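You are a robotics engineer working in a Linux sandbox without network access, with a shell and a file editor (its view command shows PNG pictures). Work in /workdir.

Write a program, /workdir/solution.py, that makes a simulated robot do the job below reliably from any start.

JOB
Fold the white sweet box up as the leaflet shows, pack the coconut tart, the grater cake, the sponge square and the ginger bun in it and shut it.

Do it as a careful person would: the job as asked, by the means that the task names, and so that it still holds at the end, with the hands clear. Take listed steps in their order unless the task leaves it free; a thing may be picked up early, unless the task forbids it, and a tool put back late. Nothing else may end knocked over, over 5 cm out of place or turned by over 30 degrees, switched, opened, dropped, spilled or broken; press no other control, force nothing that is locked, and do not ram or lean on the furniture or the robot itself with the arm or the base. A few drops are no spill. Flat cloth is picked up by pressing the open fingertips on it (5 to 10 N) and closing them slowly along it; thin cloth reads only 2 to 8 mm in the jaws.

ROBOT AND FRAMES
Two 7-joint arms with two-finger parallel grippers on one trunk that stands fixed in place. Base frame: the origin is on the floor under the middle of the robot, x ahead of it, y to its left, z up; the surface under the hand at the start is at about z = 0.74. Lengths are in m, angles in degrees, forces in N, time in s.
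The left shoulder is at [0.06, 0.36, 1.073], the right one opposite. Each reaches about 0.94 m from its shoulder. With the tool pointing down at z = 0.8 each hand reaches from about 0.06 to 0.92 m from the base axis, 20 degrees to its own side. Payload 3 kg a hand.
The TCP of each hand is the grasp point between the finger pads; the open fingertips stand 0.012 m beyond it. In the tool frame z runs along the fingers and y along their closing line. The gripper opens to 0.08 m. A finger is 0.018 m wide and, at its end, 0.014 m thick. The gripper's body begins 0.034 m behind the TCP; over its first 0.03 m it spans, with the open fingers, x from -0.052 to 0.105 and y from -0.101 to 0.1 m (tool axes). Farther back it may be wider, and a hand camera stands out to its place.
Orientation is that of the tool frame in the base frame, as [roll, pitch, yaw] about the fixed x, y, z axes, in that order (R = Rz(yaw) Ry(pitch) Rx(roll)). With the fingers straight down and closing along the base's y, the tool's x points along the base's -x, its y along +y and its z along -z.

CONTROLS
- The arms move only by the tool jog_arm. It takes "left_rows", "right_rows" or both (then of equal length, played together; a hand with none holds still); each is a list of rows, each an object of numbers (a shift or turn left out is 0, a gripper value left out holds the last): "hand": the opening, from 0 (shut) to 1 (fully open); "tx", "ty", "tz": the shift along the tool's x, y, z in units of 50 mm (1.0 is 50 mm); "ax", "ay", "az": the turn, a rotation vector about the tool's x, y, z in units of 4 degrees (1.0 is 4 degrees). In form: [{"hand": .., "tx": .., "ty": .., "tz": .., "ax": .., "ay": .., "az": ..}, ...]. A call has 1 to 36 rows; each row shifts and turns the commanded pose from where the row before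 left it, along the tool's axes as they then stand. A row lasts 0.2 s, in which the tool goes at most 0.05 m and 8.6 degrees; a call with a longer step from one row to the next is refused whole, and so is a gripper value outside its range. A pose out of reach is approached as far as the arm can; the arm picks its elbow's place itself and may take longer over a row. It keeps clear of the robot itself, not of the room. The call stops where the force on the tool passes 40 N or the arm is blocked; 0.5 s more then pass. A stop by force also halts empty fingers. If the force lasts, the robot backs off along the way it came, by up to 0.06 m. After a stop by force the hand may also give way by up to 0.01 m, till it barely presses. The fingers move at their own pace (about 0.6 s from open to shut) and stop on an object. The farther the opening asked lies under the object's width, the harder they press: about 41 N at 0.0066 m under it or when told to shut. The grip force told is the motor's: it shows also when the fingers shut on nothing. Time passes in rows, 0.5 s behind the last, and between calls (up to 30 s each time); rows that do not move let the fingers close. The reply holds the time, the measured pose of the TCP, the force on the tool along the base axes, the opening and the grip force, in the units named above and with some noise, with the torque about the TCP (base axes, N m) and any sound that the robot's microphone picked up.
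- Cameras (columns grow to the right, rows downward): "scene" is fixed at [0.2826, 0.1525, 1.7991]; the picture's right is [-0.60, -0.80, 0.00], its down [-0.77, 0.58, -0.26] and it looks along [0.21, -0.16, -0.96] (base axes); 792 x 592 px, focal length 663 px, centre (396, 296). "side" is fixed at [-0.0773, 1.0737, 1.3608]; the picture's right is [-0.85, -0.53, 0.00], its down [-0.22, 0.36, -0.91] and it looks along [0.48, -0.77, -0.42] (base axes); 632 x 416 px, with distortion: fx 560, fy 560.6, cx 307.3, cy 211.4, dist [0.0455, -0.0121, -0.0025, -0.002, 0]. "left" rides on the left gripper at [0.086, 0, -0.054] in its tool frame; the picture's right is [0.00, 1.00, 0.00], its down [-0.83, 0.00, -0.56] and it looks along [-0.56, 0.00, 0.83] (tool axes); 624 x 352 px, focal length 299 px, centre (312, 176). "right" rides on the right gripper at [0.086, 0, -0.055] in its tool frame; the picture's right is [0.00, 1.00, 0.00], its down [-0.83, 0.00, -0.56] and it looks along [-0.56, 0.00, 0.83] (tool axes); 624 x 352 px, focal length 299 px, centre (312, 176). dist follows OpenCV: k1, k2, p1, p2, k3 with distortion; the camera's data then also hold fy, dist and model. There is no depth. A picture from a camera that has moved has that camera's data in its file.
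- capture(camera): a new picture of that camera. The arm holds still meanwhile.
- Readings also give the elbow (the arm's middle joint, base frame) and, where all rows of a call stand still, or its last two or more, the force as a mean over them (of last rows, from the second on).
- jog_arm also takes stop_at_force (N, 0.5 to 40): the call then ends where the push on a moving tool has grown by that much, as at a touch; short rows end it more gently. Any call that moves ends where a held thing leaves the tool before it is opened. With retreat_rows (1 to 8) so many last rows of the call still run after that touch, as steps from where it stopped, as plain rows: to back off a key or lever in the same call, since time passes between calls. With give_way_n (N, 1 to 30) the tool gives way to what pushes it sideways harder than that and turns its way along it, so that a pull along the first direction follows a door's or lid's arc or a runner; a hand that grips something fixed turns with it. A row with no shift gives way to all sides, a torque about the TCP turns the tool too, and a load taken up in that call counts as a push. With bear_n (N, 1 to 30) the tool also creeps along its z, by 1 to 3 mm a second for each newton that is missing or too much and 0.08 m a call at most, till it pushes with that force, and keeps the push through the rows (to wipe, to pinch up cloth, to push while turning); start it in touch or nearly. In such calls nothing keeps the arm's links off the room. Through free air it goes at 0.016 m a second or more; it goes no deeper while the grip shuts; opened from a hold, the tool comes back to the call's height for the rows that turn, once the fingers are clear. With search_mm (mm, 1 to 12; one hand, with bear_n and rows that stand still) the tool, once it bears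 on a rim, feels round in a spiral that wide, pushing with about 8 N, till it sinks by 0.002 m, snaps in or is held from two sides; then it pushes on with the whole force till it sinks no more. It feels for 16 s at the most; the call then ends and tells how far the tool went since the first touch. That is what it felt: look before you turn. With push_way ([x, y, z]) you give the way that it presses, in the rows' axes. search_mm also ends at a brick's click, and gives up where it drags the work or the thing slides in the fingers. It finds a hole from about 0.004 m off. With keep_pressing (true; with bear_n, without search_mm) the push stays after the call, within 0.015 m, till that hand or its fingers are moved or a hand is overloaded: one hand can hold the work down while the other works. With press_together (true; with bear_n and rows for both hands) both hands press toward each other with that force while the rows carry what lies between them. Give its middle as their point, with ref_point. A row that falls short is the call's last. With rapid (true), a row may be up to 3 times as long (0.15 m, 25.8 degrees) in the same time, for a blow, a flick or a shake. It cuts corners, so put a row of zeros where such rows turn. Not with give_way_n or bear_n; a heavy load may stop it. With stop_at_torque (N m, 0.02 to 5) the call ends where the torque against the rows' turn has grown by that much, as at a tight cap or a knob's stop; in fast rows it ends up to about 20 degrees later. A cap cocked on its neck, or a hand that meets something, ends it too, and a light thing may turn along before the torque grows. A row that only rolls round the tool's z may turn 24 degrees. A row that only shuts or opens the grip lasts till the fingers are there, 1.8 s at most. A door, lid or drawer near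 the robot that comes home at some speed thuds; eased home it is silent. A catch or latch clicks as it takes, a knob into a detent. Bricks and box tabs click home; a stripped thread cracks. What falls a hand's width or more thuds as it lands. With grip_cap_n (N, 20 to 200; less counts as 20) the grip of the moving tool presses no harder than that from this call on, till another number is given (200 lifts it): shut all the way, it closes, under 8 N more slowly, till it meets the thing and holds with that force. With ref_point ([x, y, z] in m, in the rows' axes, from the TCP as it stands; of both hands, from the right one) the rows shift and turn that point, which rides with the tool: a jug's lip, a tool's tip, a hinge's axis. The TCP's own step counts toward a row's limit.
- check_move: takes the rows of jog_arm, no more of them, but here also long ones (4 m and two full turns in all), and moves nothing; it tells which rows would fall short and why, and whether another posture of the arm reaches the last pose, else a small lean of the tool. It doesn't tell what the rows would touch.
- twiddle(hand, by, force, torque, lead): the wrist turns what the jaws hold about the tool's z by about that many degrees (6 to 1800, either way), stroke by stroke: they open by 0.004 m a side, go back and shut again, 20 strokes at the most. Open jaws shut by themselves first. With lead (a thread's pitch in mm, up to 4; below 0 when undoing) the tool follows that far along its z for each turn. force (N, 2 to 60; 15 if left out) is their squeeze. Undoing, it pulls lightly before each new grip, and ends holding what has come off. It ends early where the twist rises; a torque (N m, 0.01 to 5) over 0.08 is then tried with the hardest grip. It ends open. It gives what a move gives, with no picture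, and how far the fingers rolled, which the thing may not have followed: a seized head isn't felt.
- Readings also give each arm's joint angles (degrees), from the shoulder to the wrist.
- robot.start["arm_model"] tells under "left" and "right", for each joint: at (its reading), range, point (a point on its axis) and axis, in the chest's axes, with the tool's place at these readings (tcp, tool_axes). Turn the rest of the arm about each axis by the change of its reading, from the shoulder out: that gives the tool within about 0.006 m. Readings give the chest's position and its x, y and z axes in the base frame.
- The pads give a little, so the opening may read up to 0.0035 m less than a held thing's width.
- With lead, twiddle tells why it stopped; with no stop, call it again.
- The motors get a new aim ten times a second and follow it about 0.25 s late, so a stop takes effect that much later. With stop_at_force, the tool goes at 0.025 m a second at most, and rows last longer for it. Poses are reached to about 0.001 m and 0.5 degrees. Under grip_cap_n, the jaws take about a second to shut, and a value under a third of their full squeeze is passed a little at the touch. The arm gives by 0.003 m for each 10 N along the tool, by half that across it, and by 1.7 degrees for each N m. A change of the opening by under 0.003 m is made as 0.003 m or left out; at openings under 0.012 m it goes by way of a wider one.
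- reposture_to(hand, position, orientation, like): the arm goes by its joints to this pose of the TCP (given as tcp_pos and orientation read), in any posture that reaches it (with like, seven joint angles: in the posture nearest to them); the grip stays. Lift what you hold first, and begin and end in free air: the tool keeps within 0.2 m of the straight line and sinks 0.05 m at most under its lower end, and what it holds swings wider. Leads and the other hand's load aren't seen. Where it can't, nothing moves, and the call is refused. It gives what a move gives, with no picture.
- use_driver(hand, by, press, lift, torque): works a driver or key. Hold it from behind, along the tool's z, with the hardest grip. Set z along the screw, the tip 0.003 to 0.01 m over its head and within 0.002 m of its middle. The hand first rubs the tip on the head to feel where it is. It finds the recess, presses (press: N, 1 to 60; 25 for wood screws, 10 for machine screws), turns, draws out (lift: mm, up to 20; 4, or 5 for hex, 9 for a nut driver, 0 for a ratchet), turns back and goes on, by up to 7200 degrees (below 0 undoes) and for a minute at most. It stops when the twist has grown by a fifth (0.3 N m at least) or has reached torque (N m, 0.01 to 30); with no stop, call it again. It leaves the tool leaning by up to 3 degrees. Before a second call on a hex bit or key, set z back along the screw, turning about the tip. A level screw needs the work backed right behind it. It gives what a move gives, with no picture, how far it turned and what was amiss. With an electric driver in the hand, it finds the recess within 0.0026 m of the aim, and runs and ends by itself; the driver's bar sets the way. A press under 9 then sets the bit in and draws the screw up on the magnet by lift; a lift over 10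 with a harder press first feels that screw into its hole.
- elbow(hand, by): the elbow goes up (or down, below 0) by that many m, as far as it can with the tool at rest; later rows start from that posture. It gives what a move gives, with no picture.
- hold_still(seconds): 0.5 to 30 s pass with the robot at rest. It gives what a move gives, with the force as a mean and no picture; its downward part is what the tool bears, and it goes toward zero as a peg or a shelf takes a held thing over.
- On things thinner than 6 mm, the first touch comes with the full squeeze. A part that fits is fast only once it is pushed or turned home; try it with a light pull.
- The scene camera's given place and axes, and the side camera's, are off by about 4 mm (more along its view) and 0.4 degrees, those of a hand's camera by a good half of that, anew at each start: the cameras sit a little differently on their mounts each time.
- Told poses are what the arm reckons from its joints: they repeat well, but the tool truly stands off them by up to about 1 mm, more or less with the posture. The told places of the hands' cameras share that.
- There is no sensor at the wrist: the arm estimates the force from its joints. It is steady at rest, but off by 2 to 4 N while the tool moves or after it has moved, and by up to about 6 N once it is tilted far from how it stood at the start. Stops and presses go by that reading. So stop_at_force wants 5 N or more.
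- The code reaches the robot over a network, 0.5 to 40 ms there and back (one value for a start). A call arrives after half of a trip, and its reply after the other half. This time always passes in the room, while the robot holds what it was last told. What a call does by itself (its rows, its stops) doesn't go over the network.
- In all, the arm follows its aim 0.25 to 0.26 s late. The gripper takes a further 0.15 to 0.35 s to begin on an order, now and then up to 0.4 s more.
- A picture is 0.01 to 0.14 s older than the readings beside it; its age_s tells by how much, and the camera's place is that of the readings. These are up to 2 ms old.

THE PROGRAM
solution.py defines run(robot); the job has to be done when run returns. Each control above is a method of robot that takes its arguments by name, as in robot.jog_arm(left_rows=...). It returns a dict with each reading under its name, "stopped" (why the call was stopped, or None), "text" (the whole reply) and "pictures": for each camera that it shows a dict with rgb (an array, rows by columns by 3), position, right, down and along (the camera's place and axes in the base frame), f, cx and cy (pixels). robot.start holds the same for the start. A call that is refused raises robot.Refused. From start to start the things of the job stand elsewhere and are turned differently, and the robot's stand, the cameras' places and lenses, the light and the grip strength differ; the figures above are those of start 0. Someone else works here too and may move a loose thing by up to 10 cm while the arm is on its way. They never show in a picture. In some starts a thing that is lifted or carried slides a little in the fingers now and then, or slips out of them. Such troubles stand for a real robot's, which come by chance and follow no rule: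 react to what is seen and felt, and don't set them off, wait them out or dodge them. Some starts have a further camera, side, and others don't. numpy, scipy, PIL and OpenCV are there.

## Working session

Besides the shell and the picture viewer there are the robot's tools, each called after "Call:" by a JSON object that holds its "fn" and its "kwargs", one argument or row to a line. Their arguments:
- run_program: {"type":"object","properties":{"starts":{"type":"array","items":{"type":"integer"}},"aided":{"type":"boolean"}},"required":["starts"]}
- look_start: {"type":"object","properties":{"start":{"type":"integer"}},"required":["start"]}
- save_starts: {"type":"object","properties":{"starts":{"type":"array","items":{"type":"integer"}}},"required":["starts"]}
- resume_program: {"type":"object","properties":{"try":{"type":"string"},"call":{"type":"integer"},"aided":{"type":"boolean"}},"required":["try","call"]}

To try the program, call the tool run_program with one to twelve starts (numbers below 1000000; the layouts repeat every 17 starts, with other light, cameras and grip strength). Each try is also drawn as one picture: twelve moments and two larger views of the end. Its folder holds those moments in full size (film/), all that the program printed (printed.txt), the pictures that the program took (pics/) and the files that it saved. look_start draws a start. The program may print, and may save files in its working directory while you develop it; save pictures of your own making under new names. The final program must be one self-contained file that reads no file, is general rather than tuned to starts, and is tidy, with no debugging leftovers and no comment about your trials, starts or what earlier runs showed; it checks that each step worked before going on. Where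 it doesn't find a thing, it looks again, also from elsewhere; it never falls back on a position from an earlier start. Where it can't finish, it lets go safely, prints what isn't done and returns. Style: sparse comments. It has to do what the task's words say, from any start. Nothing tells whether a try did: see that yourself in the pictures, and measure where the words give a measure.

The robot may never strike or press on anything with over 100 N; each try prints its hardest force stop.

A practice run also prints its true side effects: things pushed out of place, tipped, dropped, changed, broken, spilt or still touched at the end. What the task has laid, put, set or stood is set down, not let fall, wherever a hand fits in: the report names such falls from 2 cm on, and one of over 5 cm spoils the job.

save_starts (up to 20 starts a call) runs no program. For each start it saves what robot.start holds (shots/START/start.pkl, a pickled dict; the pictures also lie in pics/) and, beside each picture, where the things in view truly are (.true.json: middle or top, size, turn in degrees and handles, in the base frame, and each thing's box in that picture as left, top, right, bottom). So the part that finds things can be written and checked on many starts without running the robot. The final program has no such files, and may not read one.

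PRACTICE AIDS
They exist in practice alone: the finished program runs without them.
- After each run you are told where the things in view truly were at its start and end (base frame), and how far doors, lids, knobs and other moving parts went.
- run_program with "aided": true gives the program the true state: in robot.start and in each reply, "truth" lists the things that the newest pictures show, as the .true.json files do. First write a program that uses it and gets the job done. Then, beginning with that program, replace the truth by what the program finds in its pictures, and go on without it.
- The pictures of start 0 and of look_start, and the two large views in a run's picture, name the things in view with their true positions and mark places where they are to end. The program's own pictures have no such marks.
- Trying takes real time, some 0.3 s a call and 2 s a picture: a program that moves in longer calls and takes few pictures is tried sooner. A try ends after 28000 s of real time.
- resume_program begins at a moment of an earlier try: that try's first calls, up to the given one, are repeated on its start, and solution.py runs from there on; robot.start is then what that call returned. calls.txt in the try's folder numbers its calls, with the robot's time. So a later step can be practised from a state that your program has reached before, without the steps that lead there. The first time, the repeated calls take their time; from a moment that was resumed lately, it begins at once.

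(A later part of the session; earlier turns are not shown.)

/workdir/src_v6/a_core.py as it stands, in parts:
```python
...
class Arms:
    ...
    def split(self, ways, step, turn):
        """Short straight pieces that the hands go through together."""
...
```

View /tmp/m.png

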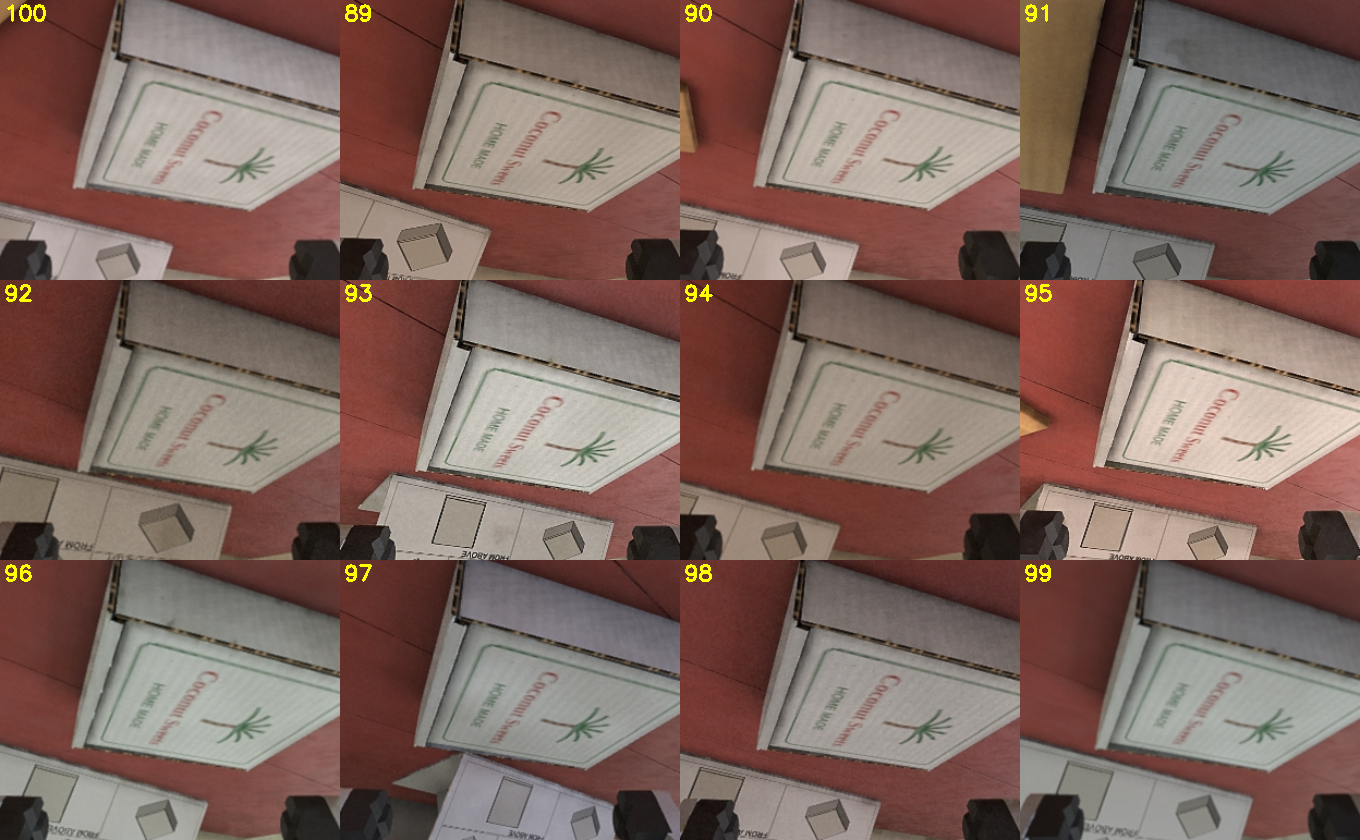

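```bash
cd /workdir && tail -3 runs/165_start92/calls.txt | cut -c1-200; for s in 92 100; do echo "== $s"; grep -n -i "thud\|left the tool\|heard" runs/165_start$s/calls.txt | cut -c1-160 | tail; ls runs/165_start$s/pics/*.png | sed 's/.*\///' | sort -n | awk -F_ '$1>500' | tr '\n' ' '; echo; done
```

```text
756 1036.5 s jog_arm
757 1039.3 s reposture_to
758 1041.6 s reposture_to
== 92
505_left.png 506_right.png 514_scene.png 515_left.png 516_right.png 521_right.png 522_scene.png 531_right.png 532_scene.png 535_right.png 537_right.png 558_scene.png 559_left.png 560_right.png 569_right.png 572_right.png 574_right.png 600_scene.png 601_left.png 602_right.png 611_right.png 614_right.png 616_right.png 648_scene.png 651_left.png 655_right.png 658_scene.png 659_left.png 660_right.png 663_right.png 665_right.png 690_scene.png 691_left.png 692_right.png 701_right.png 704_right.png 706_right.png 727_scene.png 728_left.png 729_right.png 738_right.png 741_scene.png 742_left.png 743_right.png 750_scene.png 751_left.png 752_right.png 765_scene.png 766_left.png 767_right.png 775_scene.png 778_left.png 783_right.png 785_right.png 786_scene.png 794_right.png 795_scene.png 
== 100
503_scene.png 504_left.png 505_right.png 510_right.png 511_scene.png 520_right.png 521_scene.png 524_right.png 526_right.png 530_scene.png 531_left.png 532_right.png 535_right.png 537_right.png 557_scene.png 558_left.png 559_right.png 568_right.png 571_right.png 573_right.png 595_scene.png 596_left.png 597_right.png 610_scene.png 613_left.png 618_right.png 621_scene.png 622_left.png 623_right.png 627_left.png 629_left.png 649_scene.png 650_left.png 651_right.png 660_left.png 666_right.png 668_right.png 690_scene.png 691_left.png 692_right.png 701_right.png 704_right.png 706_right.png 726_scene.png 727_left.png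 728_right.png 737_right.png 741_scene.png 742_left.png 743_right.png 750_scene.png 751_left.png 752_right.png 765_scene.png 766_left.png 767_right.png 775_scene.png 778_left.png 783_right.png 785_right.png 786_scene.png 794_right.png 795_scene.png 
```

View /workdir/runs/165_start92/film.png

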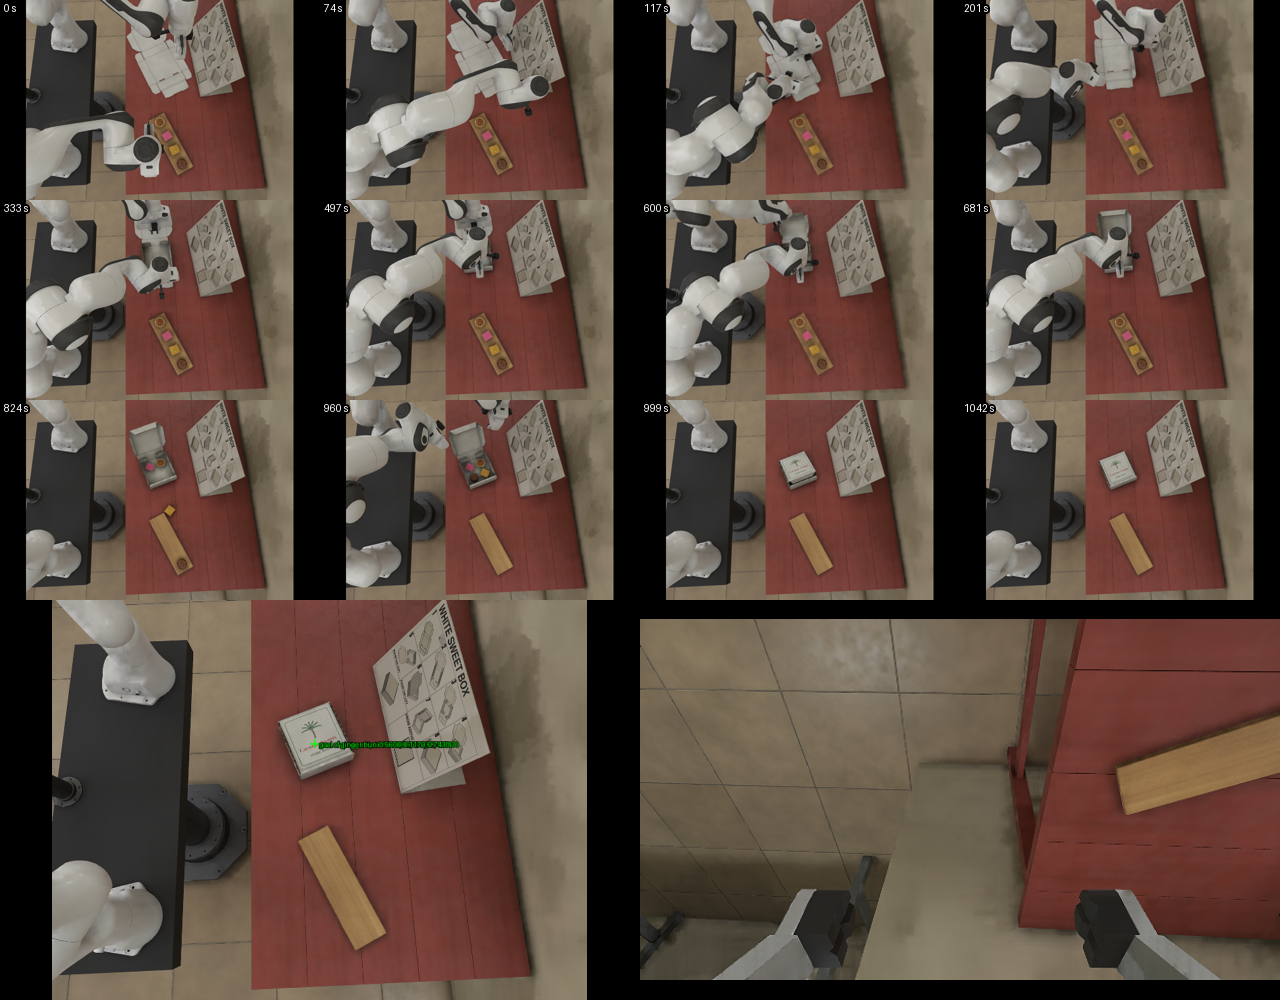

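```bash
cd /workdir && python - <<'E'
import cv2,numpy as np
d='runs/165_start100/pics/'
ims=[]
for n in ('571_right','595_scene','596_left','597_right','610_scene','613_left','618_right','627_left','660_left'):
    im=cv2.resize(cv2.imread(d+n+'.png'),(480,300)); cv2.putText(im,n,(4,20),0,.7,(0,255,255),2); ims.append(im)
cv2.imwrite('/tmp/m.png',np.vstack([np.hstack(ims[i:i+3]) for i in (0,3,6)]))
E
```

```text
(no output)
```

View /tmp/m.png

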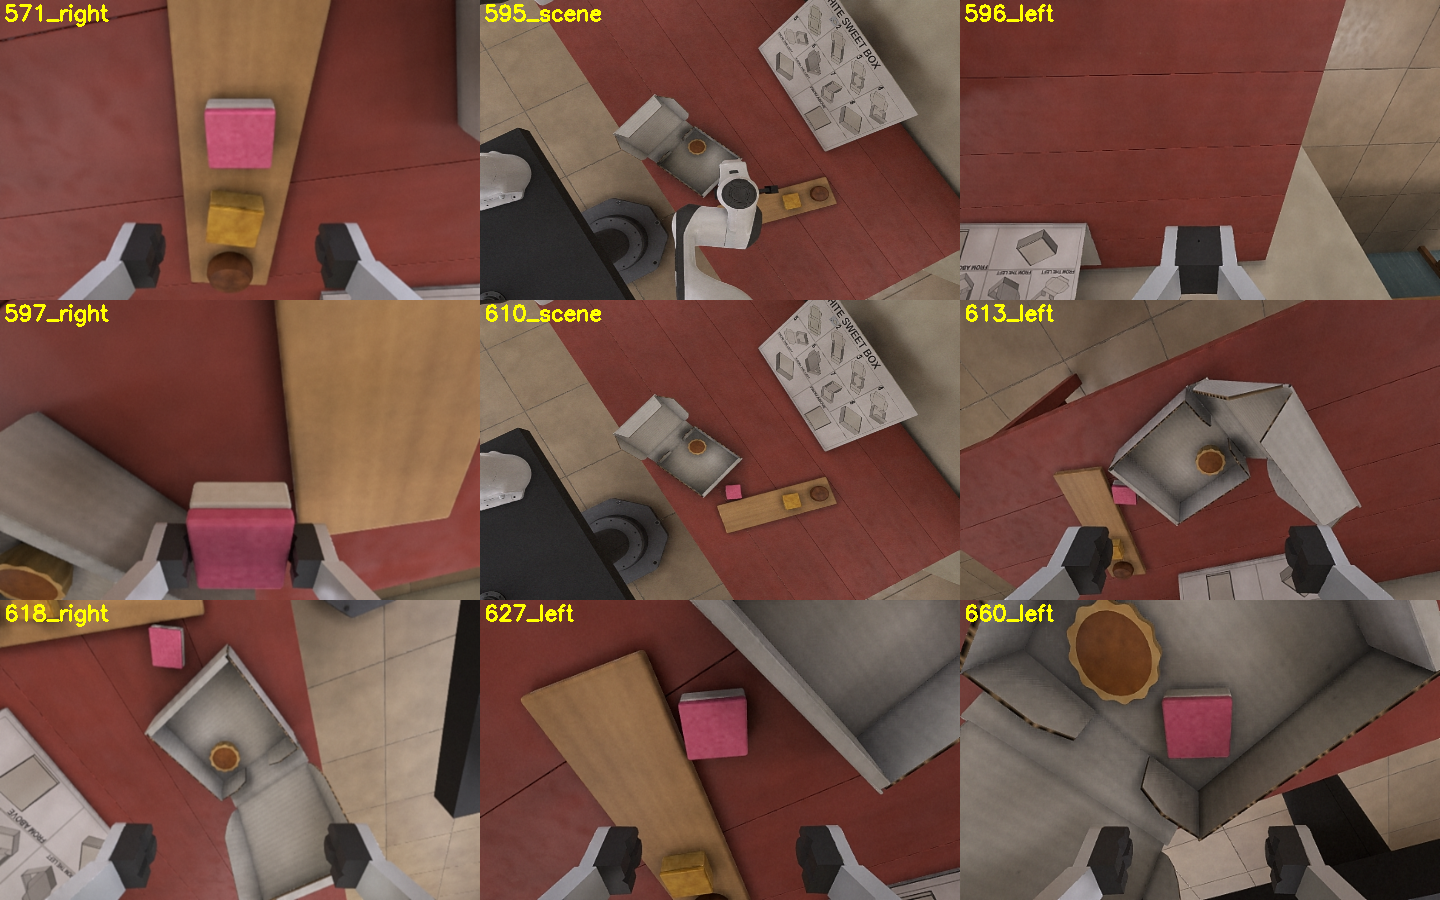

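Call:
{"fn": "run_program", "kwargs": {
  "starts": [101,119,120,104,122,123,125,137,136,139]
}}

```text
start 101: the program ran to its end; ended at 957 s after 700 calls; force stops 0; side effects: none; picture: runs/166_start101/film.png
truly, at the start (base frame, m): white sweet box middle [0.609, 0.234, 0.741], turned -19.0 degrees; coconut tart middle [0.732, -0.286, 0.762], turned -14.0 degrees; white sweet box inside top [0.61, 0.236, 0.743], turned -19.0 degrees; grater cake middle [0.752, -0.207, 0.762], turned -10.0 degrees; sponge square middle [0.772, -0.127, 0.762], turned -19.0 degrees; ginger bun middle [0.792, -0.048, 0.762], turned -14.0 degrees; white sweet box right side middle [0.709, 0.199, 0.741], turned to 0.0 degrees (shut 90.0, open 0.0); cooling board middle [0.762, -0.167, 0.746], turned -14.0 degrees; white sweet box front wall middle [0.572, 0.129, 0.741], turned to -0.0 degrees (shut 90.0, open 0.0); white sweet box right front ear middle [0.672, 0.093, 0.741], turned to -0.0 degrees (shut 90.0, open 0.0); white sweet box back wall middle [0.646, 0.339, 0.741], turned to -0.0 degrees (shut 90.0, open 0.0); white sweet box right back ear middle [0.746, 0.304, 0.741], turned to 0.0 degrees (shut 90.0, open 0.0); white sweet box wall top middle [0.563, 0.103, 0.741], turned to -0.0 degrees (shut 90.0, open 0.0); white sweet box left side middle [0.509, 0.269, 0.741], turned to 0.0 degrees (shut 90.0, open 0.0); white sweet box inner wall middle [0.554, 0.077, 0.741], turned to 0.0 degrees (shut 90.0, open 0.0); white sweet box left front ear middle [0.472, 0.163, 0.741], turned to -0.0 degrees (shut 90.0, open 0.0)
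truly, at the end (base frame, m): white sweet box middle [0.593, 0.117, 0.741], turned 8.0 degrees; coconut tart middle [0.622, 0.159, 0.753], turned 40.0 degrees; white sweet box inside top [0.592, 0.119, 0.743], turned 8.0 degrees; grater cake middle [0.553, 0.15, 0.753], turned 143.0 degrees; sponge square middle [0.631, 0.089, 0.753], turned 143.0 degrees; ginger bun middle [0.565, 0.079, 0.753], turned -138.0 degrees
truly, parts that move: white sweet box right side turns from 90 (shut) to 0 (open) degrees: 0 at the start, 0 to 147.6 on the way, 89.3 at the end; white sweet box front wall turns from 90 (shut) to 0 (open) degrees: -0 at the start, -0.1 to 90.3 on the way, 89.5 at the end; white sweet box right front ear turns from 90 (shut) to 0 (open) degrees: -0 at the start, -26.5 to 113 on the way, 89.6 at the end; white sweet box back wall turns from 90 (shut) to 0 (open) degrees: -0 at the start, -0.8 to 90.5 on the way, 90.5 at the end; white sweet box right back ear turns from 90 (shut) to 0 (open) degrees: 0 at the start, -26.9 to 155.6 on the way, 90 at the end; white sweet box wall top turns from 90 (shut) to 0 (open) degrees: -0 at the start, -0.1 to 98.1 on the way, 81 at the end; white sweet box left side turns from 90 (shut) to 0 (open) degrees: 0 at the start, -0.1 to 149.4 on the way, 89.3 at the end; white sweet box inner wall turns from 90 (shut) to 0 (open) degrees: 0 at the start, -1.3 to 109.1 on the way, 98 at the end
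Done.

start 119: the program ran to its end; ended at 949 s after 693 calls; force stops 0; side effects: none; picture: runs/166_start119/film.png
truly, at the start (base frame, m): white sweet box middle [0.533, 0.144, 0.741], turned 5.0 degrees; coconut tart middle [0.629, -0.336, 0.762], turned 9.0 degrees; white sweet box inside top [0.533, 0.145, 0.743], turned 5.0 degrees; grater cake middle [0.616, -0.255, 0.762], turned 13.0 degrees; sponge square middle [0.604, -0.174, 0.762], turned 4.0 degrees; ginger bun middle [0.591, -0.093, 0.762], turned 9.0 degrees; white sweet box right side middle [0.639, 0.152, 0.741], turned to 0.0 degrees (shut 90.0, open 0.0); cooling board middle [0.61, -0.214, 0.746], turned 9.0 degrees; white sweet box back wall middle [0.525, 0.254, 0.741], turned to -0.0 degrees (shut 90.0, open 0.0); white sweet box front wall middle [0.542, 0.033, 0.741], turned to -0.0 degrees (shut 90.0, open 0.0); white sweet box left side middle [0.428, 0.135, 0.741], turned to -0.0 degrees (shut 90.0, open 0.0); white sweet box right back ear middle [0.63, 0.262, 0.741], turned to 0.0 degrees (shut 90.0, open 0.0); white sweet box right front ear middle [0.648, 0.04, 0.741], turned to -0.0 degrees (shut 90.0, open 0.0); white sweet box wall top middle [0.544, 0.005, 0.741], turned to -0.0 degrees (shut 90.0, open 0.0); white sweet box left back ear middle [0.419, 0.246, 0.741], turned to 0.0 degrees (shut 90.0, open 0.0); white sweet box left front ear middle [0.437, 0.023, 0.741], turned to -0.0 degrees (shut 90.0, open 0.0)
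truly, at the end (base frame, m): white sweet box middle [0.563, 0.114, 0.741], turned 20.0 degrees; coconut tart middle [0.583, 0.16, 0.753], turned 29.0 degrees; white sweet box inside top [0.563, 0.116, 0.743], turned 20.0 degrees; grater cake middle [0.519, 0.137, 0.753], turned 155.0 degrees; sponge square middle [0.609, 0.094, 0.753], turned 155.0 degrees; ginger bun middle [0.542, 0.07, 0.753], turned 77.0 degrees
truly, parts that move: white sweet box right side turns from 90 (shut) to 0 (open) degrees: 0 at the start, 0 to 148.5 on the way, 89.3 at the end; white sweet box back wall turns from 90 (shut) to 0 (open) degrees: -0 at the start, -1.2 to 90.5 on the way, 90.5 at the end; white sweet box front wall turns from 90 (shut) to 0 (open) degrees: -0 at the start, -0.6 to 90.5 on the way, 89.5 at the end; white sweet box left side turns from 90 (shut) to 0 (open) degrees: -0 at the start, -0 to 150.3 on the way, 89.3 at the end; white sweet box right back ear turns from 90 (shut) to 0 (open) degrees: 0 at the start, -28.6 to 155 on the way, 90 at the end; white sweet box right front ear turns from 90 (shut) to 0 (open) degrees: -0 at the start, -28.1 to 117.5 on the way, 89.6 at the end; white sweet box wall top turns from 90 (shut) to 0 (open) degrees: -0 at the start, -0.1 to 97.4 on the way, 80.5 at the end; white sweet box left back ear turns from 90 (shut) to 0 (open) degrees: 0 at the start, -35.7 to 155 on the way, 90 at the end
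Done.

start 120: the program ran to its end; ended at 1114 s after 790 calls; force stops 0; side effects: none; picture: runs/166_start120/film.png
truly, at the start (base frame, m): white sweet box middle [0.382, 0.224, 0.741], turned -16.0 degrees; coconut tart middle [0.568, -0.017, 0.762], turned -162.0 degrees; white sweet box inside top [0.383, 0.226, 0.743], turned -16.0 degrees; grater cake middle [0.593, -0.095, 0.762], turned -158.0 degrees; sponge square middle [0.619, -0.173, 0.762], turned -167.0 degrees; ginger bun middle [0.644, -0.251, 0.762], turned -162.0 degrees; leaflet middle [0.752, 0.352, 0.873], turned -87.0 degrees; white sweet box right back ear middle [0.514, 0.302, 0.741], turned to 0.0 degrees (shut 90.0, open 0.0); cooling board middle [0.606, -0.134, 0.746], turned -162.0 degrees; white sweet box right side middle [0.485, 0.195, 0.741], turned to 0.0 degrees (shut 90.0, open 0.0); white sweet box right lid wing middle [0.534, 0.41, 0.741], turned to 0.0 degrees (shut 90.0, open 0.0); white sweet box back wall middle [0.412, 0.331, 0.741], turned to -0.0 degrees (shut 90.0, open 0.0); white sweet box lid middle [0.441, 0.433, 0.741], turned to 0.0 degrees (shut 90.0, open 0.0); white sweet box right front ear middle [0.454, 0.087, 0.741], turned to -0.0 degrees (shut 90.0, open 0.0); white sweet box left back ear middle [0.31, 0.359, 0.741], turned to 0.0 degrees (shut 90.0, open 0.0); white sweet box lid flap middle [0.468, 0.531, 0.741], turned to 0.0 degrees (shut 90.0, open 0.0)
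truly, at the end (base frame, m): white sweet box middle [0.497, 0.152, 0.741], turned 8.0 degrees; coconut tart middle [0.526, 0.193, 0.753], turned -109.0 degrees; white sweet box inside top [0.496, 0.153, 0.743], turned 8.0 degrees; grater cake middle [0.458, 0.183, 0.753], turned -37.0 degrees; sponge square middle [0.537, 0.123, 0.753], turned -37.0 degrees; ginger bun middle [0.467, 0.113, 0.753], turned -110.0 degrees
truly, parts that move: white sweet box right back ear turns from 90 (shut) to 0 (open) degrees: 0 at the start, -34.5 to 154.4 on the way, 90 at the end; white sweet box right side turns from 90 (shut) to 0 (open) degrees: 0 at the start, 0 to 150.1 on the way, 89.3 at the end; white sweet box right lid wing turns from 90 (shut) to 0 (open) degrees: 0 at the start, 0 to 121.1 on the way, 87.8 at the end; white sweet box back wall turns from 90 (shut) to 0 (open) degrees: -0 at the start, -1.1 to 90.5 on the way, 90.5 at the end; white sweet box lid turns from 90 (shut) to 0 (open) degrees: 0 at the start, -4.8 to 90.9 on the way, 90.9 at the end; white sweet box right front ear turns from 90 (shut) to 0 (open) degrees: -0 at the start, -34 to 112 on the way, 89.6 at the end; white sweet box left back ear turns from 90 (shut) to 0 (open) degrees: 0 at the start, -29.8 to 154.3 on the way, 89.9 at the end; white sweet box lid flap turns from 90 (shut) to 0 (open) degrees: 0 at the start, -13.3 to 172 on the way, 100 at the end
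Done.

start 104: the program ran to its end; ended at 985 s after 717 calls; force stops 0; side effects: none; picture: runs/166_start104/film.png
truly, at the start (base frame, m): white sweet box middle [0.517, 0.191, 0.741], turned 50.0 degrees; coconut tart middle [0.457, -0.146, 0.762], turned -87.0 degrees; white sweet box inside top [0.516, 0.192, 0.743], turned 50.0 degrees; grater cake middle [0.539, -0.142, 0.762], turned -83.0 degrees; sponge square middle [0.621, -0.139, 0.762], turned -92.0 degrees; ginger bun middle [0.703, -0.135, 0.762], turned -87.0 degrees; white sweet box front wall middle [0.603, 0.119, 0.741], turned to -0.0 degrees (shut 90.0, open 0.0); white sweet box wall top middle [0.624, 0.102, 0.741], turned to -0.0 degrees (shut 90.0, open 0.0); white sweet box right side middle [0.585, 0.272, 0.741], turned to -0.0 degrees (shut 90.0, open 0.0); white sweet box right front ear middle [0.672, 0.2, 0.741], turned to -0.0 degrees (shut 90.0, open 0.0); white sweet box left side middle [0.449, 0.109, 0.741], turned to 0.0 degrees (shut 90.0, open 0.0); white sweet box inner wall middle [0.646, 0.084, 0.741], turned to 0.0 degrees (shut 90.0, open 0.0); white sweet box left front ear middle [0.536, 0.037, 0.741], turned to -0.0 degrees (shut 90.0, open 0.0); white sweet box back wall middle [0.432, 0.262, 0.741], turned to -0.0 degrees (shut 90.0, open 0.0); white sweet box right back ear middle [0.5, 0.343, 0.741], turned to 0.0 degrees (shut 90.0, open 0.0); white sweet box left back ear middle [0.364, 0.18, 0.741], turned to 0.0 degrees (shut 90.0, open 0.0)
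truly, at the end (base frame, m): white sweet box middle [0.562, 0.117, 0.741], turned 21.0 degrees; coconut tart middle [0.581, 0.164, 0.753], turned -21.0 degrees; white sweet box inside top [0.561, 0.119, 0.743], turned 21.0 degrees; grater cake middle [0.517, 0.138, 0.753], turned 66.0 degrees; sponge square middle [0.606, 0.099, 0.753], turned 67.0 degrees; ginger bun middle [0.542, 0.075, 0.753], turned -19.0 degrees
truly, parts that move: white sweet box front wall turns from 90 (shut) to 0 (open) degrees: -0 at the start, -0.1 to 90.4 on the way, 89.5 at the end; white sweet box wall top turns from 90 (shut) to 0 (open) degrees: -0 at the start, -0.1 to 100 on the way, 81.9 at the end; white sweet box right side turns from 90 (shut) to 0 (open) degrees: -0 at the start, -0 to 150.6 on the way, 89.3 at the end; white sweet box right front ear turns from 90 (shut) to 0 (open) degrees: -0 at the start, -36.1 to 108.4 on the way, 89.6 at the end; white sweet box left side turns from 90 (shut) to 0 (open) degrees: 0 at the start, 0 to 148.4 on the way, 89.3 at the end; white sweet box inner wall turns from 90 (shut) to 0 (open) degrees: 0 at the start, -4 to 109.3 on the way, 97.2 at the end; white sweet box left front ear turns from 90 (shut) to 0 (open) degrees: -0 at the start, -27.8 to 110.6 on the way, 89.6 at the end; white sweet box back wall turns from 90 (shut) to 0 (open) degrees: -0 at the start, -1 to 90.4 on the way, 90.4 at the end
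Done.

start 122: the program ran to its end; ended at 1116 s after 825 calls; force stops 1, the hardest at 58 N; side effects: none; picture: runs/166_start122/film.png
truly, at the start (base frame, m): white sweet box middle [0.501, 0.208, 0.741], turned -7.0 degrees; coconut tart middle [0.635, -0.133, 0.762], turned 162.0 degrees; white sweet box inside top [0.501, 0.21, 0.743], turned -7.0 degrees; grater cake middle [0.609, -0.211, 0.762], turned 166.0 degrees; sponge square middle [0.583, -0.288, 0.762], turned 157.0 degrees; ginger bun middle [0.557, -0.366, 0.762], turned 162.0 degrees; cooling board middle [0.596, -0.25, 0.746], turned 162.0 degrees; white sweet box right side middle [0.606, 0.194, 0.741], turned to 0.0 degrees (shut 90.0, open 0.0); white sweet box right back ear middle [0.62, 0.304, 0.741], turned to 0.0 degrees (shut 90.0, open 0.0); white sweet box back wall middle [0.515, 0.318, 0.741], turned to -0.0 degrees (shut 90.0, open 0.0); white sweet box right front ear middle [0.592, 0.083, 0.741], turned to -0.0 degrees (shut 90.0, open 0.0); white sweet box front wall middle [0.487, 0.097, 0.741], turned to -0.0 degrees (shut 90.0, open 0.0); white sweet box wall top middle [0.483, 0.07, 0.741], turned to -0.0 degrees (shut 90.0, open 0.0); white sweet box right lid wing middle [0.624, 0.414, 0.741], turned to 0.0 degrees (shut 90.0, open 0.0); white sweet box left side middle [0.395, 0.221, 0.741], turned to 0.0 degrees (shut 90.0, open 0.0); white sweet box inner wall middle [0.48, 0.043, 0.741], turned to 0.0 degrees (shut 90.0, open 0.0)
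truly, at the end (base frame, m): white sweet box middle [0.546, 0.215, 0.741], turned 32.0 degrees; coconut tart middle [0.557, 0.264, 0.753], turned -122.0 degrees; white sweet box inside top [0.545, 0.217, 0.743], turned 32.0 degrees; grater cake middle [0.505, 0.225, 0.753], turned 77.0 degrees; sponge square middle [0.606, 0.205, 0.766], turned -154.0 degrees; ginger bun middle [0.535, 0.17, 0.753], turned -121.0 degrees
truly, parts that move: white sweet box right side turns from 90 (shut) to 0 (open) degrees: 0 at the start, 0 to 148.7 on the way, 89.3 at the end; white sweet box right back ear turns from 90 (shut) to 0 (open) degrees: 0 at the start, -29.3 to 155.1 on the way, 90 at the end; white sweet box back wall turns from 90 (shut) to 0 (open) degrees: -0 at the start, -1 to 90.5 on the way, 90.5 at the end; white sweet box right front ear turns from 90 (shut) to 0 (open) degrees: -0 at the start, -28.8 to 114.2 on the way, 89.6 at the end; white sweet box front wall turns from 90 (shut) to 0 (open) degrees: -0 at the start, -0.1 to 90.5 on the way, 89.4 at the end; white sweet box wall top turns from 90 (shut) to 0 (open) degrees: -0 at the start, -0.1 to 100.3 on the way, 84.1 at the end; white sweet box right lid wing turns from 90 (shut) to 0 (open) degrees: 0 at the start, 0 to 120.2 on the way, 87.7 at the end; white sweet box left side turns from 90 (shut) to 0 (open) degrees: 0 at the start, -0.1 to 149 on the way, 89.3 at the end
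While packing the grater cake: the grater cake is not between the jaws
While packing the sponge square: stopped in row 2 (right hand): the force on the tool passed its limit at 58 N (the readings are from after the stop); the commanded pose is now the measured one
Done.

start 123: the program ran to its end; ended at 942 s after 696 calls; force stops 0; side effects: none; picture: runs/166_start123/film.png
truly, at the start (base frame, m): white sweet box middle [0.65, 0.253, 0.741], turned 14.0 degrees; coconut tart middle [0.616, -0.118, 0.762], turned 177.0 degrees; white sweet box inside top [0.65, 0.254, 0.743], turned 14.0 degrees; grater cake middle [0.612, -0.2, 0.762], turned -179.0 degrees; sponge square middle [0.607, -0.282, 0.762], turned 172.0 degrees; ginger bun middle [0.602, -0.364, 0.762], turned 177.0 degrees; white sweet box front wall middle [0.677, 0.144, 0.741], turned to -0.0 degrees (shut 90.0, open 0.0); white sweet box left side middle [0.547, 0.227, 0.741], turned to 0.0 degrees (shut 90.0, open 0.0); white sweet box wall top middle [0.683, 0.117, 0.741], turned to -0.0 degrees (shut 90.0, open 0.0); white sweet box left front ear middle [0.574, 0.118, 0.741], turned to -0.0 degrees (shut 90.0, open 0.0); white sweet box right side middle [0.754, 0.278, 0.741], turned to 0.0 degrees (shut 90.0, open 0.0); white sweet box inner wall middle [0.69, 0.091, 0.741], turned to 0.0 degrees (shut 90.0, open 0.0); white sweet box back wall middle [0.624, 0.361, 0.741], turned to -0.0 degrees (shut 90.0, open 0.0); white sweet box right front ear middle [0.78, 0.168, 0.741], turned to -0.0 degrees (shut 90.0, open 0.0); white sweet box left back ear middle [0.521, 0.335, 0.741], turned to 0.0 degrees (shut 90.0, open 0.0); white sweet box right back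 ear middle [0.727, 0.385, 0.741], turned to 0.0 degrees (shut 90.0, open 0.0)
truly, at the end (base frame, m): white sweet box middle [0.563, 0.115, 0.741], turned 20.0 degrees; coconut tart middle [0.582, 0.161, 0.753], turned -119.0 degrees; white sweet box inside top [0.562, 0.117, 0.743], turned 20.0 degrees; grater cake middle [0.519, 0.138, 0.753], turned -25.0 degrees; sponge square middle [0.608, 0.094, 0.753], turned -25.0 degrees; ginger bun middle [0.543, 0.072, 0.753], turned -164.0 degrees
truly, parts that move: white sweet box front wall turns from 90 (shut) to 0 (open) degrees: -0 at the start, -0.9 to 90.4 on the way, 89.5 at the end; white sweet box left side turns from 90 (shut) to 0 (open) degrees: 0 at the start, -0.1 to 149 on the way, 89.3 at the end; white sweet box wall top turns from 90 (shut) to 0 (open) degrees: -0 at the start, -0.1 to 97.8 on the way, 82.8 at the end; white sweet box left front ear turns from 90 (shut) to 0 (open) degrees: -0 at the start, -30 to 112.8 on the way, 89.6 at the end; white sweet box right side turns from 90 (shut) to 0 (open) degrees: 0 at the start, 0 to 146.9 on the way, 89.3 at the end; white sweet box inner wall turns from 90 (shut) to 0 (open) degrees: 0 at the start, -2.2 to 104.6 on the way, 96.2 at the end; white sweet box back wall turns from 90 (shut) to 0 (open) degrees: -0 at the start, -1.3 to 90.2 on the way, 90.2 at the end; white sweet box right front ear turns from 90 (shut) to 0 (open) degrees: -0 at the start, -24.4 to 113.5 on the way, 89.6 at the end
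Done.

start 125: the program ran to its end; ended at 996 s after 714 calls; force stops 0; side effects: none; picture: runs/166_start125/film.png
truly, at the start (base frame, m): white sweet box middle [0.603, 0.341, 0.741], turned 6.0 degrees; coconut tart middle [0.766, 0.051, 0.762], turned 108.0 degrees; white sweet box inside top [0.603, 0.343, 0.743], turned 6.0 degrees; grater cake middle [0.688, 0.025, 0.762], turned 112.0 degrees; sponge square middle [0.61, 0.0, 0.762], turned 103.0 degrees; ginger bun middle [0.532, -0.026, 0.762], turned 108.0 degrees; cooling board middle [0.649, 0.013, 0.746], turned 108.0 degrees; white sweet box left side middle [0.498, 0.33, 0.741], turned to 0.0 degrees (shut 90.0, open 0.0); white sweet box left front ear middle [0.509, 0.218, 0.741], turned to -0.0 degrees (shut 90.0, open 0.0); white sweet box left back ear middle [0.487, 0.441, 0.741], turned to 0.0 degrees (shut 90.0, open 0.0); white sweet box front wall middle [0.615, 0.231, 0.741], turned to -0.0 degrees (shut 90.0, open 0.0); white sweet box back wall middle [0.592, 0.452, 0.741], turned to -0.0 degrees (shut 90.0, open 0.0); white sweet box wall top middle [0.618, 0.203, 0.741], turned to -0.0 degrees (shut 90.0, open 0.0); white sweet box inner wall middle [0.62, 0.175, 0.741], turned to 0.0 degrees (shut 90.0, open 0.0); white sweet box right side middle [0.709, 0.352, 0.741], turned to 0.0 degrees (shut 90.0, open 0.0); white sweet box right front ear middle [0.72, 0.24, 0.741], turned to -0.0 degrees (shut 90.0, open 0.0)
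truly, at the end (base frame, m): white sweet box middle [0.562, 0.152, 0.741], turned 20.0 degrees; coconut tart middle [0.581, 0.198, 0.753], turned 173.0 degrees; white sweet box inside top [0.561, 0.154, 0.743], turned 20.0 degrees; grater cake middle [0.518, 0.174, 0.753], turned -115.0 degrees; sponge square middle [0.608, 0.132, 0.753], turned -115.0 degrees; ginger bun middle [0.54, 0.108, 0.753], turned 173.0 degrees
truly, parts that move: white sweet box left side turns from 90 (shut) to 0 (open) degrees: 0 at the start, -0.1 to 150.1 on the way, 89.3 at the end; white sweet box left front ear turns from 90 (shut) to 0 (open) degrees: -0 at the start, -34.3 to 113.5 on the way, 89.6 at the end; white sweet box left back ear turns from 90 (shut) to 0 (open) degrees: 0 at the start, -34.8 to 154.7 on the way, 90 at the end; white sweet box front wall turns from 90 (shut) to 0 (open) degrees: -0 at the start, -0.2 to 90.5 on the way, 89.5 at the end; white sweet box back wall turns from 90 (shut) to 0 (open) degrees: -0 at the start, -1 to 90.5 on the way, 90.5 at the end; white sweet box wall top turns from 90 (shut) to 0 (open) degrees: -0 at the start, -0.1 to 98.3 on the way, 81 at the end; white sweet box inner wall turns from 90 (shut) to 0 (open) degrees: 0 at the start, -0.3 to 108.4 on the way, 98 at the end; white sweet box right side turns from 90 (shut) to 0 (open) degrees: 0 at the start, 0 to 148.7 on the way, 89.3 at the end
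Done.

start 137: the program ran to its end; ended at 1082 s after 763 calls; force stops 0; side effects: none; picture: runs/166_start137/film.png
truly, at the start (base frame, m): white sweet box middle [0.382, 0.224, 0.741], turned -16.0 degrees; coconut tart middle [0.568, -0.017, 0.762], turned -162.0 degrees; white sweet box inside top [0.383, 0.226, 0.743], turned -16.0 degrees; grater cake middle [0.593, -0.095, 0.762], turned -158.0 degrees; sponge square middle [0.619, -0.173, 0.762], turned -167.0 degrees; ginger bun middle [0.644, -0.251, 0.762], turned -162.0 degrees; white sweet box right side middle [0.485, 0.195, 0.741], turned to 0.0 degrees (shut 90.0, open 0.0); white sweet box right back ear middle [0.514, 0.302, 0.741], turned to 0.0 degrees (shut 90.0, open 0.0); white sweet box back wall middle [0.412, 0.331, 0.741], turned to -0.0 degrees (shut 90.0, open 0.0); cooling board middle [0.606, -0.134, 0.746], turned -162.0 degrees; white sweet box right front ear middle [0.454, 0.087, 0.741], turned to -0.0 degrees (shut 90.0, open 0.0); white sweet box front wall middle [0.352, 0.117, 0.741], turned to -0.0 degrees (shut 90.0, open 0.0); white sweet box right lid wing middle [0.534, 0.41, 0.741], turned to 0.0 degrees (shut 90.0, open 0.0); leaflet middle [0.752, 0.352, 0.873], turned -87.0 degrees; white sweet box wall top middle [0.345, 0.09, 0.741], turned to -0.0 degrees (shut 90.0, open 0.0); white sweet box lid middle [0.441, 0.433, 0.741], turned to 0.0 degrees (shut 90.0, open 0.0)
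truly, at the end (base frame, m): white sweet box middle [0.497, 0.116, 0.741], turned 8.0 degrees; coconut tart middle [0.526, 0.157, 0.753], turned -109.0 degrees; white sweet box inside top [0.497, 0.118, 0.743], turned 8.0 degrees; grater cake middle [0.457, 0.146, 0.753], turned -37.0 degrees; sponge square middle [0.537, 0.087, 0.753], turned -37.0 degrees; ginger bun middle [0.467, 0.077, 0.753], turned -109.0 degrees
truly, parts that move: white sweet box right side turns from 90 (shut) to 0 (open) degrees: 0 at the start, 0 to 149.6 on the way, 88.9 at the end; white sweet box right back ear turns from 90 (shut) to 0 (open) degrees: 0 at the start, -32.5 to 154.5 on the way, 90 at the end; white sweet box back wall turns from 90 (shut) to 0 (open) degrees: -0 at the start, -1 to 90.5 on the way, 90.5 at the end; white sweet box right front ear turns from 90 (shut) to 0 (open) degrees: -0 at the start, -32 to 113.4 on the way, 89.6 at the end; white sweet box front wall turns from 90 (shut) to 0 (open) degrees: -0 at the start, -0.1 to 90 on the way, 89.4 at the end; white sweet box right lid wing turns from 90 (shut) to 0 (open) degrees: 0 at the start, 0 to 120.7 on the way, 87.8 at the end; white sweet box wall top turns from 90 (shut) to 0 (open) degrees: -0 at the start, -0.1 to 100.1 on the way, 83.9 at the end; white sweet box lid turns from 90 (shut) to 0 (open) degrees: 0 at the start, -3.3 to 90.6 on the way, 90.6 at the end
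Done.

start 136: the program ran to its end; ended at 959 s after 693 calls; force stops 0; side effects: none; picture: runs/166_start136/film.png
truly, at the start (base frame, m): white sweet box middle [0.533, 0.143, 0.741], turned 5.0 degrees; coconut tart middle [0.629, -0.336, 0.762], turned 9.0 degrees; white sweet box inside top [0.533, 0.145, 0.743], turned 5.0 degrees; grater cake middle [0.616, -0.255, 0.762], turned 13.0 degrees; sponge square middle [0.604, -0.174, 0.762], turned 4.0 degrees; ginger bun middle [0.591, -0.093, 0.762], turned 9.0 degrees; white sweet box left front ear middle [0.437, 0.023, 0.741], turned to -0.0 degrees (shut 90.0, open 0.0); white sweet box front wall middle [0.542, 0.032, 0.741], turned to -0.0 degrees (shut 90.0, open 0.0); white sweet box left side middle [0.428, 0.135, 0.741], turned to -0.0 degrees (shut 90.0, open 0.0); white sweet box wall top middle [0.544, 0.005, 0.741], turned to -0.0 degrees (shut 90.0, open 0.0); white sweet box inner wall middle [0.547, -0.023, 0.741], turned to 0.0 degrees (shut 90.0, open 0.0); white sweet box right front ear middle [0.648, 0.04, 0.741], turned to -0.0 degrees (shut 90.0, open 0.0); white sweet box right side middle [0.639, 0.152, 0.741], turned to 0.0 degrees (shut 90.0, open 0.0); white sweet box left back ear middle [0.419, 0.245, 0.741], turned to 0.0 degrees (shut 90.0, open 0.0); white sweet box back wall middle [0.525, 0.254, 0.741], turned to -0.0 degrees (shut 90.0, open 0.0); cooling board middle [0.61, -0.214, 0.746], turned 9.0 degrees
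truly, at the end (base frame, m): white sweet box middle [0.561, 0.115, 0.741], turned 21.0 degrees; coconut tart middle [0.581, 0.161, 0.753], turned 30.0 degrees; white sweet box inside top [0.561, 0.117, 0.743], turned 21.0 degrees; grater cake middle [0.515, 0.136, 0.753], turned 156.0 degrees; sponge square middle [0.605, 0.095, 0.753], turned 156.0 degrees; ginger bun middle [0.542, 0.071, 0.753], turned 75.0 degrees
truly, parts that move: white sweet box left front ear turns from 90 (shut) to 0 (open) degrees: -0 at the start, -37.4 to 117.2 on the way, 89.6 at the end; white sweet box front wall turns from 90 (shut) to 0 (open) degrees: -0 at the start, -0.2 to 90.5 on the way, 89.4 at the end; white sweet box left side turns from 90 (shut) to 0 (open) degrees: -0 at the start, -0 to 150.9 on the way, 89.4 at the end; white sweet box wall top turns from 90 (shut) to 0 (open) degrees: -0 at the start, -0.1 to 98 on the way, 84.6 at the end; white sweet box inner wall turns from 90 (shut) to 0 (open) degrees: 0 at the start, 0 to 104.7 on the way, 94.5 at the end; white sweet box right front ear turns from 90 (shut) to 0 (open) degrees: -0 at the start, -30.1 to 117.6 on the way, 89.6 at the end; white sweet box right side turns from 90 (shut) to 0 (open) degrees: 0 at the start, 0 to 149.1 on the way, 89 at the end; white sweet box left back ear turns from 90 (shut) to 0 (open) degrees: 0 at the start, -37.9 to 153.3 on the way, 90 at the end
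Done.

start 139: the program ran to its end; ended at 994 s after 721 calls; force stops 0; side effects: none; picture: runs/166_start139/film.png
truly, at the start (base frame, m): white sweet box middle [0.501, 0.208, 0.741], turned -7.0 degrees; coconut tart middle [0.635, -0.133, 0.762], turned 162.0 degrees; white sweet box inside top [0.501, 0.21, 0.743], turned -7.0 degrees; grater cake middle [0.609, -0.211, 0.762], turned 166.0 degrees; sponge square middle [0.583, -0.288, 0.762], turned 157.0 degrees; ginger bun middle [0.557, -0.366, 0.762], turned 162.0 degrees; white sweet box front wall middle [0.487, 0.097, 0.741], turned to -0.0 degrees (shut 90.0, open 0.0); cooling board middle [0.596, -0.25, 0.746], turned 162.0 degrees; white sweet box wall top middle [0.483, 0.07, 0.741], turned to -0.0 degrees (shut 90.0, open 0.0); white sweet box right side middle [0.606, 0.194, 0.741], turned to 0.0 degrees (shut 90.0, open 0.0); white sweet box right front ear middle [0.592, 0.083, 0.741], turned to -0.0 degrees (shut 90.0, open 0.0); white sweet box inner wall middle [0.48, 0.043, 0.741], turned to 0.0 degrees (shut 90.0, open 0.0); white sweet box left side middle [0.395, 0.221, 0.741], turned to 0.0 degrees (shut 90.0, open 0.0); white sweet box left front ear middle [0.381, 0.11, 0.741], turned to -0.0 degrees (shut 90.0, open 0.0); white sweet box back wall middle [0.515, 0.318, 0.741], turned to -0.0 degrees (shut 90.0, open 0.0); white sweet box right back ear middle [0.62, 0.304, 0.741], turned to 0.0 degrees (shut 90.0, open 0.0)
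truly, at the end (base frame, m): white sweet box middle [0.56, 0.114, 0.741], turned 20.0 degrees; coconut tart middle [0.581, 0.159, 0.753], turned -133.0 degrees; white sweet box inside top [0.56, 0.115, 0.743], turned 20.0 degrees; grater cake middle [0.514, 0.136, 0.753], turned -25.0 degrees; sponge square middle [0.606, 0.093, 0.753], turned -115.0 degrees; ginger bun middle [0.541, 0.069, 0.753], turned -133.0 degrees
truly, parts that move: white sweet box front wall turns from 90 (shut) to 0 (open) degrees: -0 at the start, -0.1 to 90.2 on the way, 89.5 at the end; white sweet box wall top turns from 90 (shut) to 0 (open) degrees: -0 at the start, -0.1 to 99.4 on the way, 81.9 at the end; white sweet box right side turns from 90 (shut) to 0 (open) degrees: 0 at the start, 0 to 150.5 on the way, 88.9 at the end; white sweet box right front ear turns from 90 (shut) to 0 (open) degrees: -0 at the start, -35.5 to 110.6 on the way, 89.6 at the end; white sweet box inner wall turns from 90 (shut) to 0 (open) degrees: 0 at the start, -4.1 to 109.3 on the way, 97.1 at the end; white sweet box left side turns from 90 (shut) to 0 (open) degrees: 0 at the start, -0.1 to 150.8 on the way, 89.3 at the end; white sweet box left front ear turns from 90 (shut) to 0 (open) degrees: -0 at the start, -37.3 to 110.6 on the way, 89.6 at the end; white sweet box back wall turns from 90 (shut) to 0 (open) degrees: -0 at the start, -1.2 to 90.5 on the way, 90.5 at the end
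Done.
```

```bash
cd /workdir && ls runs/166_start122/pics/*.png | sed 's/.*\///' | sort -n | awk -F_ '$1>500' | tr '\n' ' '; python - <<'E'
import cv2,numpy as np,glob
d='runs/166_start122/pics/'
fs=sorted(glob.glob(d+'*.png'),key=lambda p:int(p.split('/')[-1].split('_')[0]))
fs=[f for f in fs if 540<int(f.split('/')[-1].split('_')[0])<790 and 'left' not in f.split('/')[-1]]
print(len(fs))
ims=[]
for f in fs[:30]:
    im=cv2.resize(cv2.imread(f),(312,190)); cv2.putText(im,f.split('/')[-1][:-4],(4,20),0,.6,(0,255,255),2); ims.append(im)
while len(ims)%5: ims.append(ims[0]*0)
cv2.imwrite('/tmp/m.png',np.vstack([np.hstack(ims[i:i+5]) for i in range(0,len(ims),5)]))
E
```

```text
501_right.png 502_scene.png 511_right.png 512_scene.png 515_right.png 517_right.png 538_scene.png 539_left.png 540_right.png 549_right.png 552_right.png 554_right.png 591_scene.png 594_left.png 599_right.png 602_scene.png 603_left.png 604_right.png 607_right.png 609_right.png 631_scene.png 632_left.png 633_right.png 642_right.png 645_right.png 647_right.png 674_scene.png 675_left.png 676_right.png 686_right.png 689_right.png 692_right.png 694_right.png 698_right.png 700_right.png 705_scene.png 707_left.png 711_right.png 717_left.png 720_left.png 723_left.png 725_left.png 729_left.png 732_left.png 735_left.png 738_left.png 758_scene.png 759_left.png 760_right.png 769_left.png 775_right.png 777_right.png 799_scene.png 800_left.png 801_right.png 810_right.png 814_scene.png 815_left.png 816_right.png 823_scene.png 824_left.png 825_right.png 838_scene.png 839_left.png 840_right.png 848_scene.png 851_left.png 856_right.png 858_right.png 859_scene.png 867_right.png 868_scene.png 28
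```

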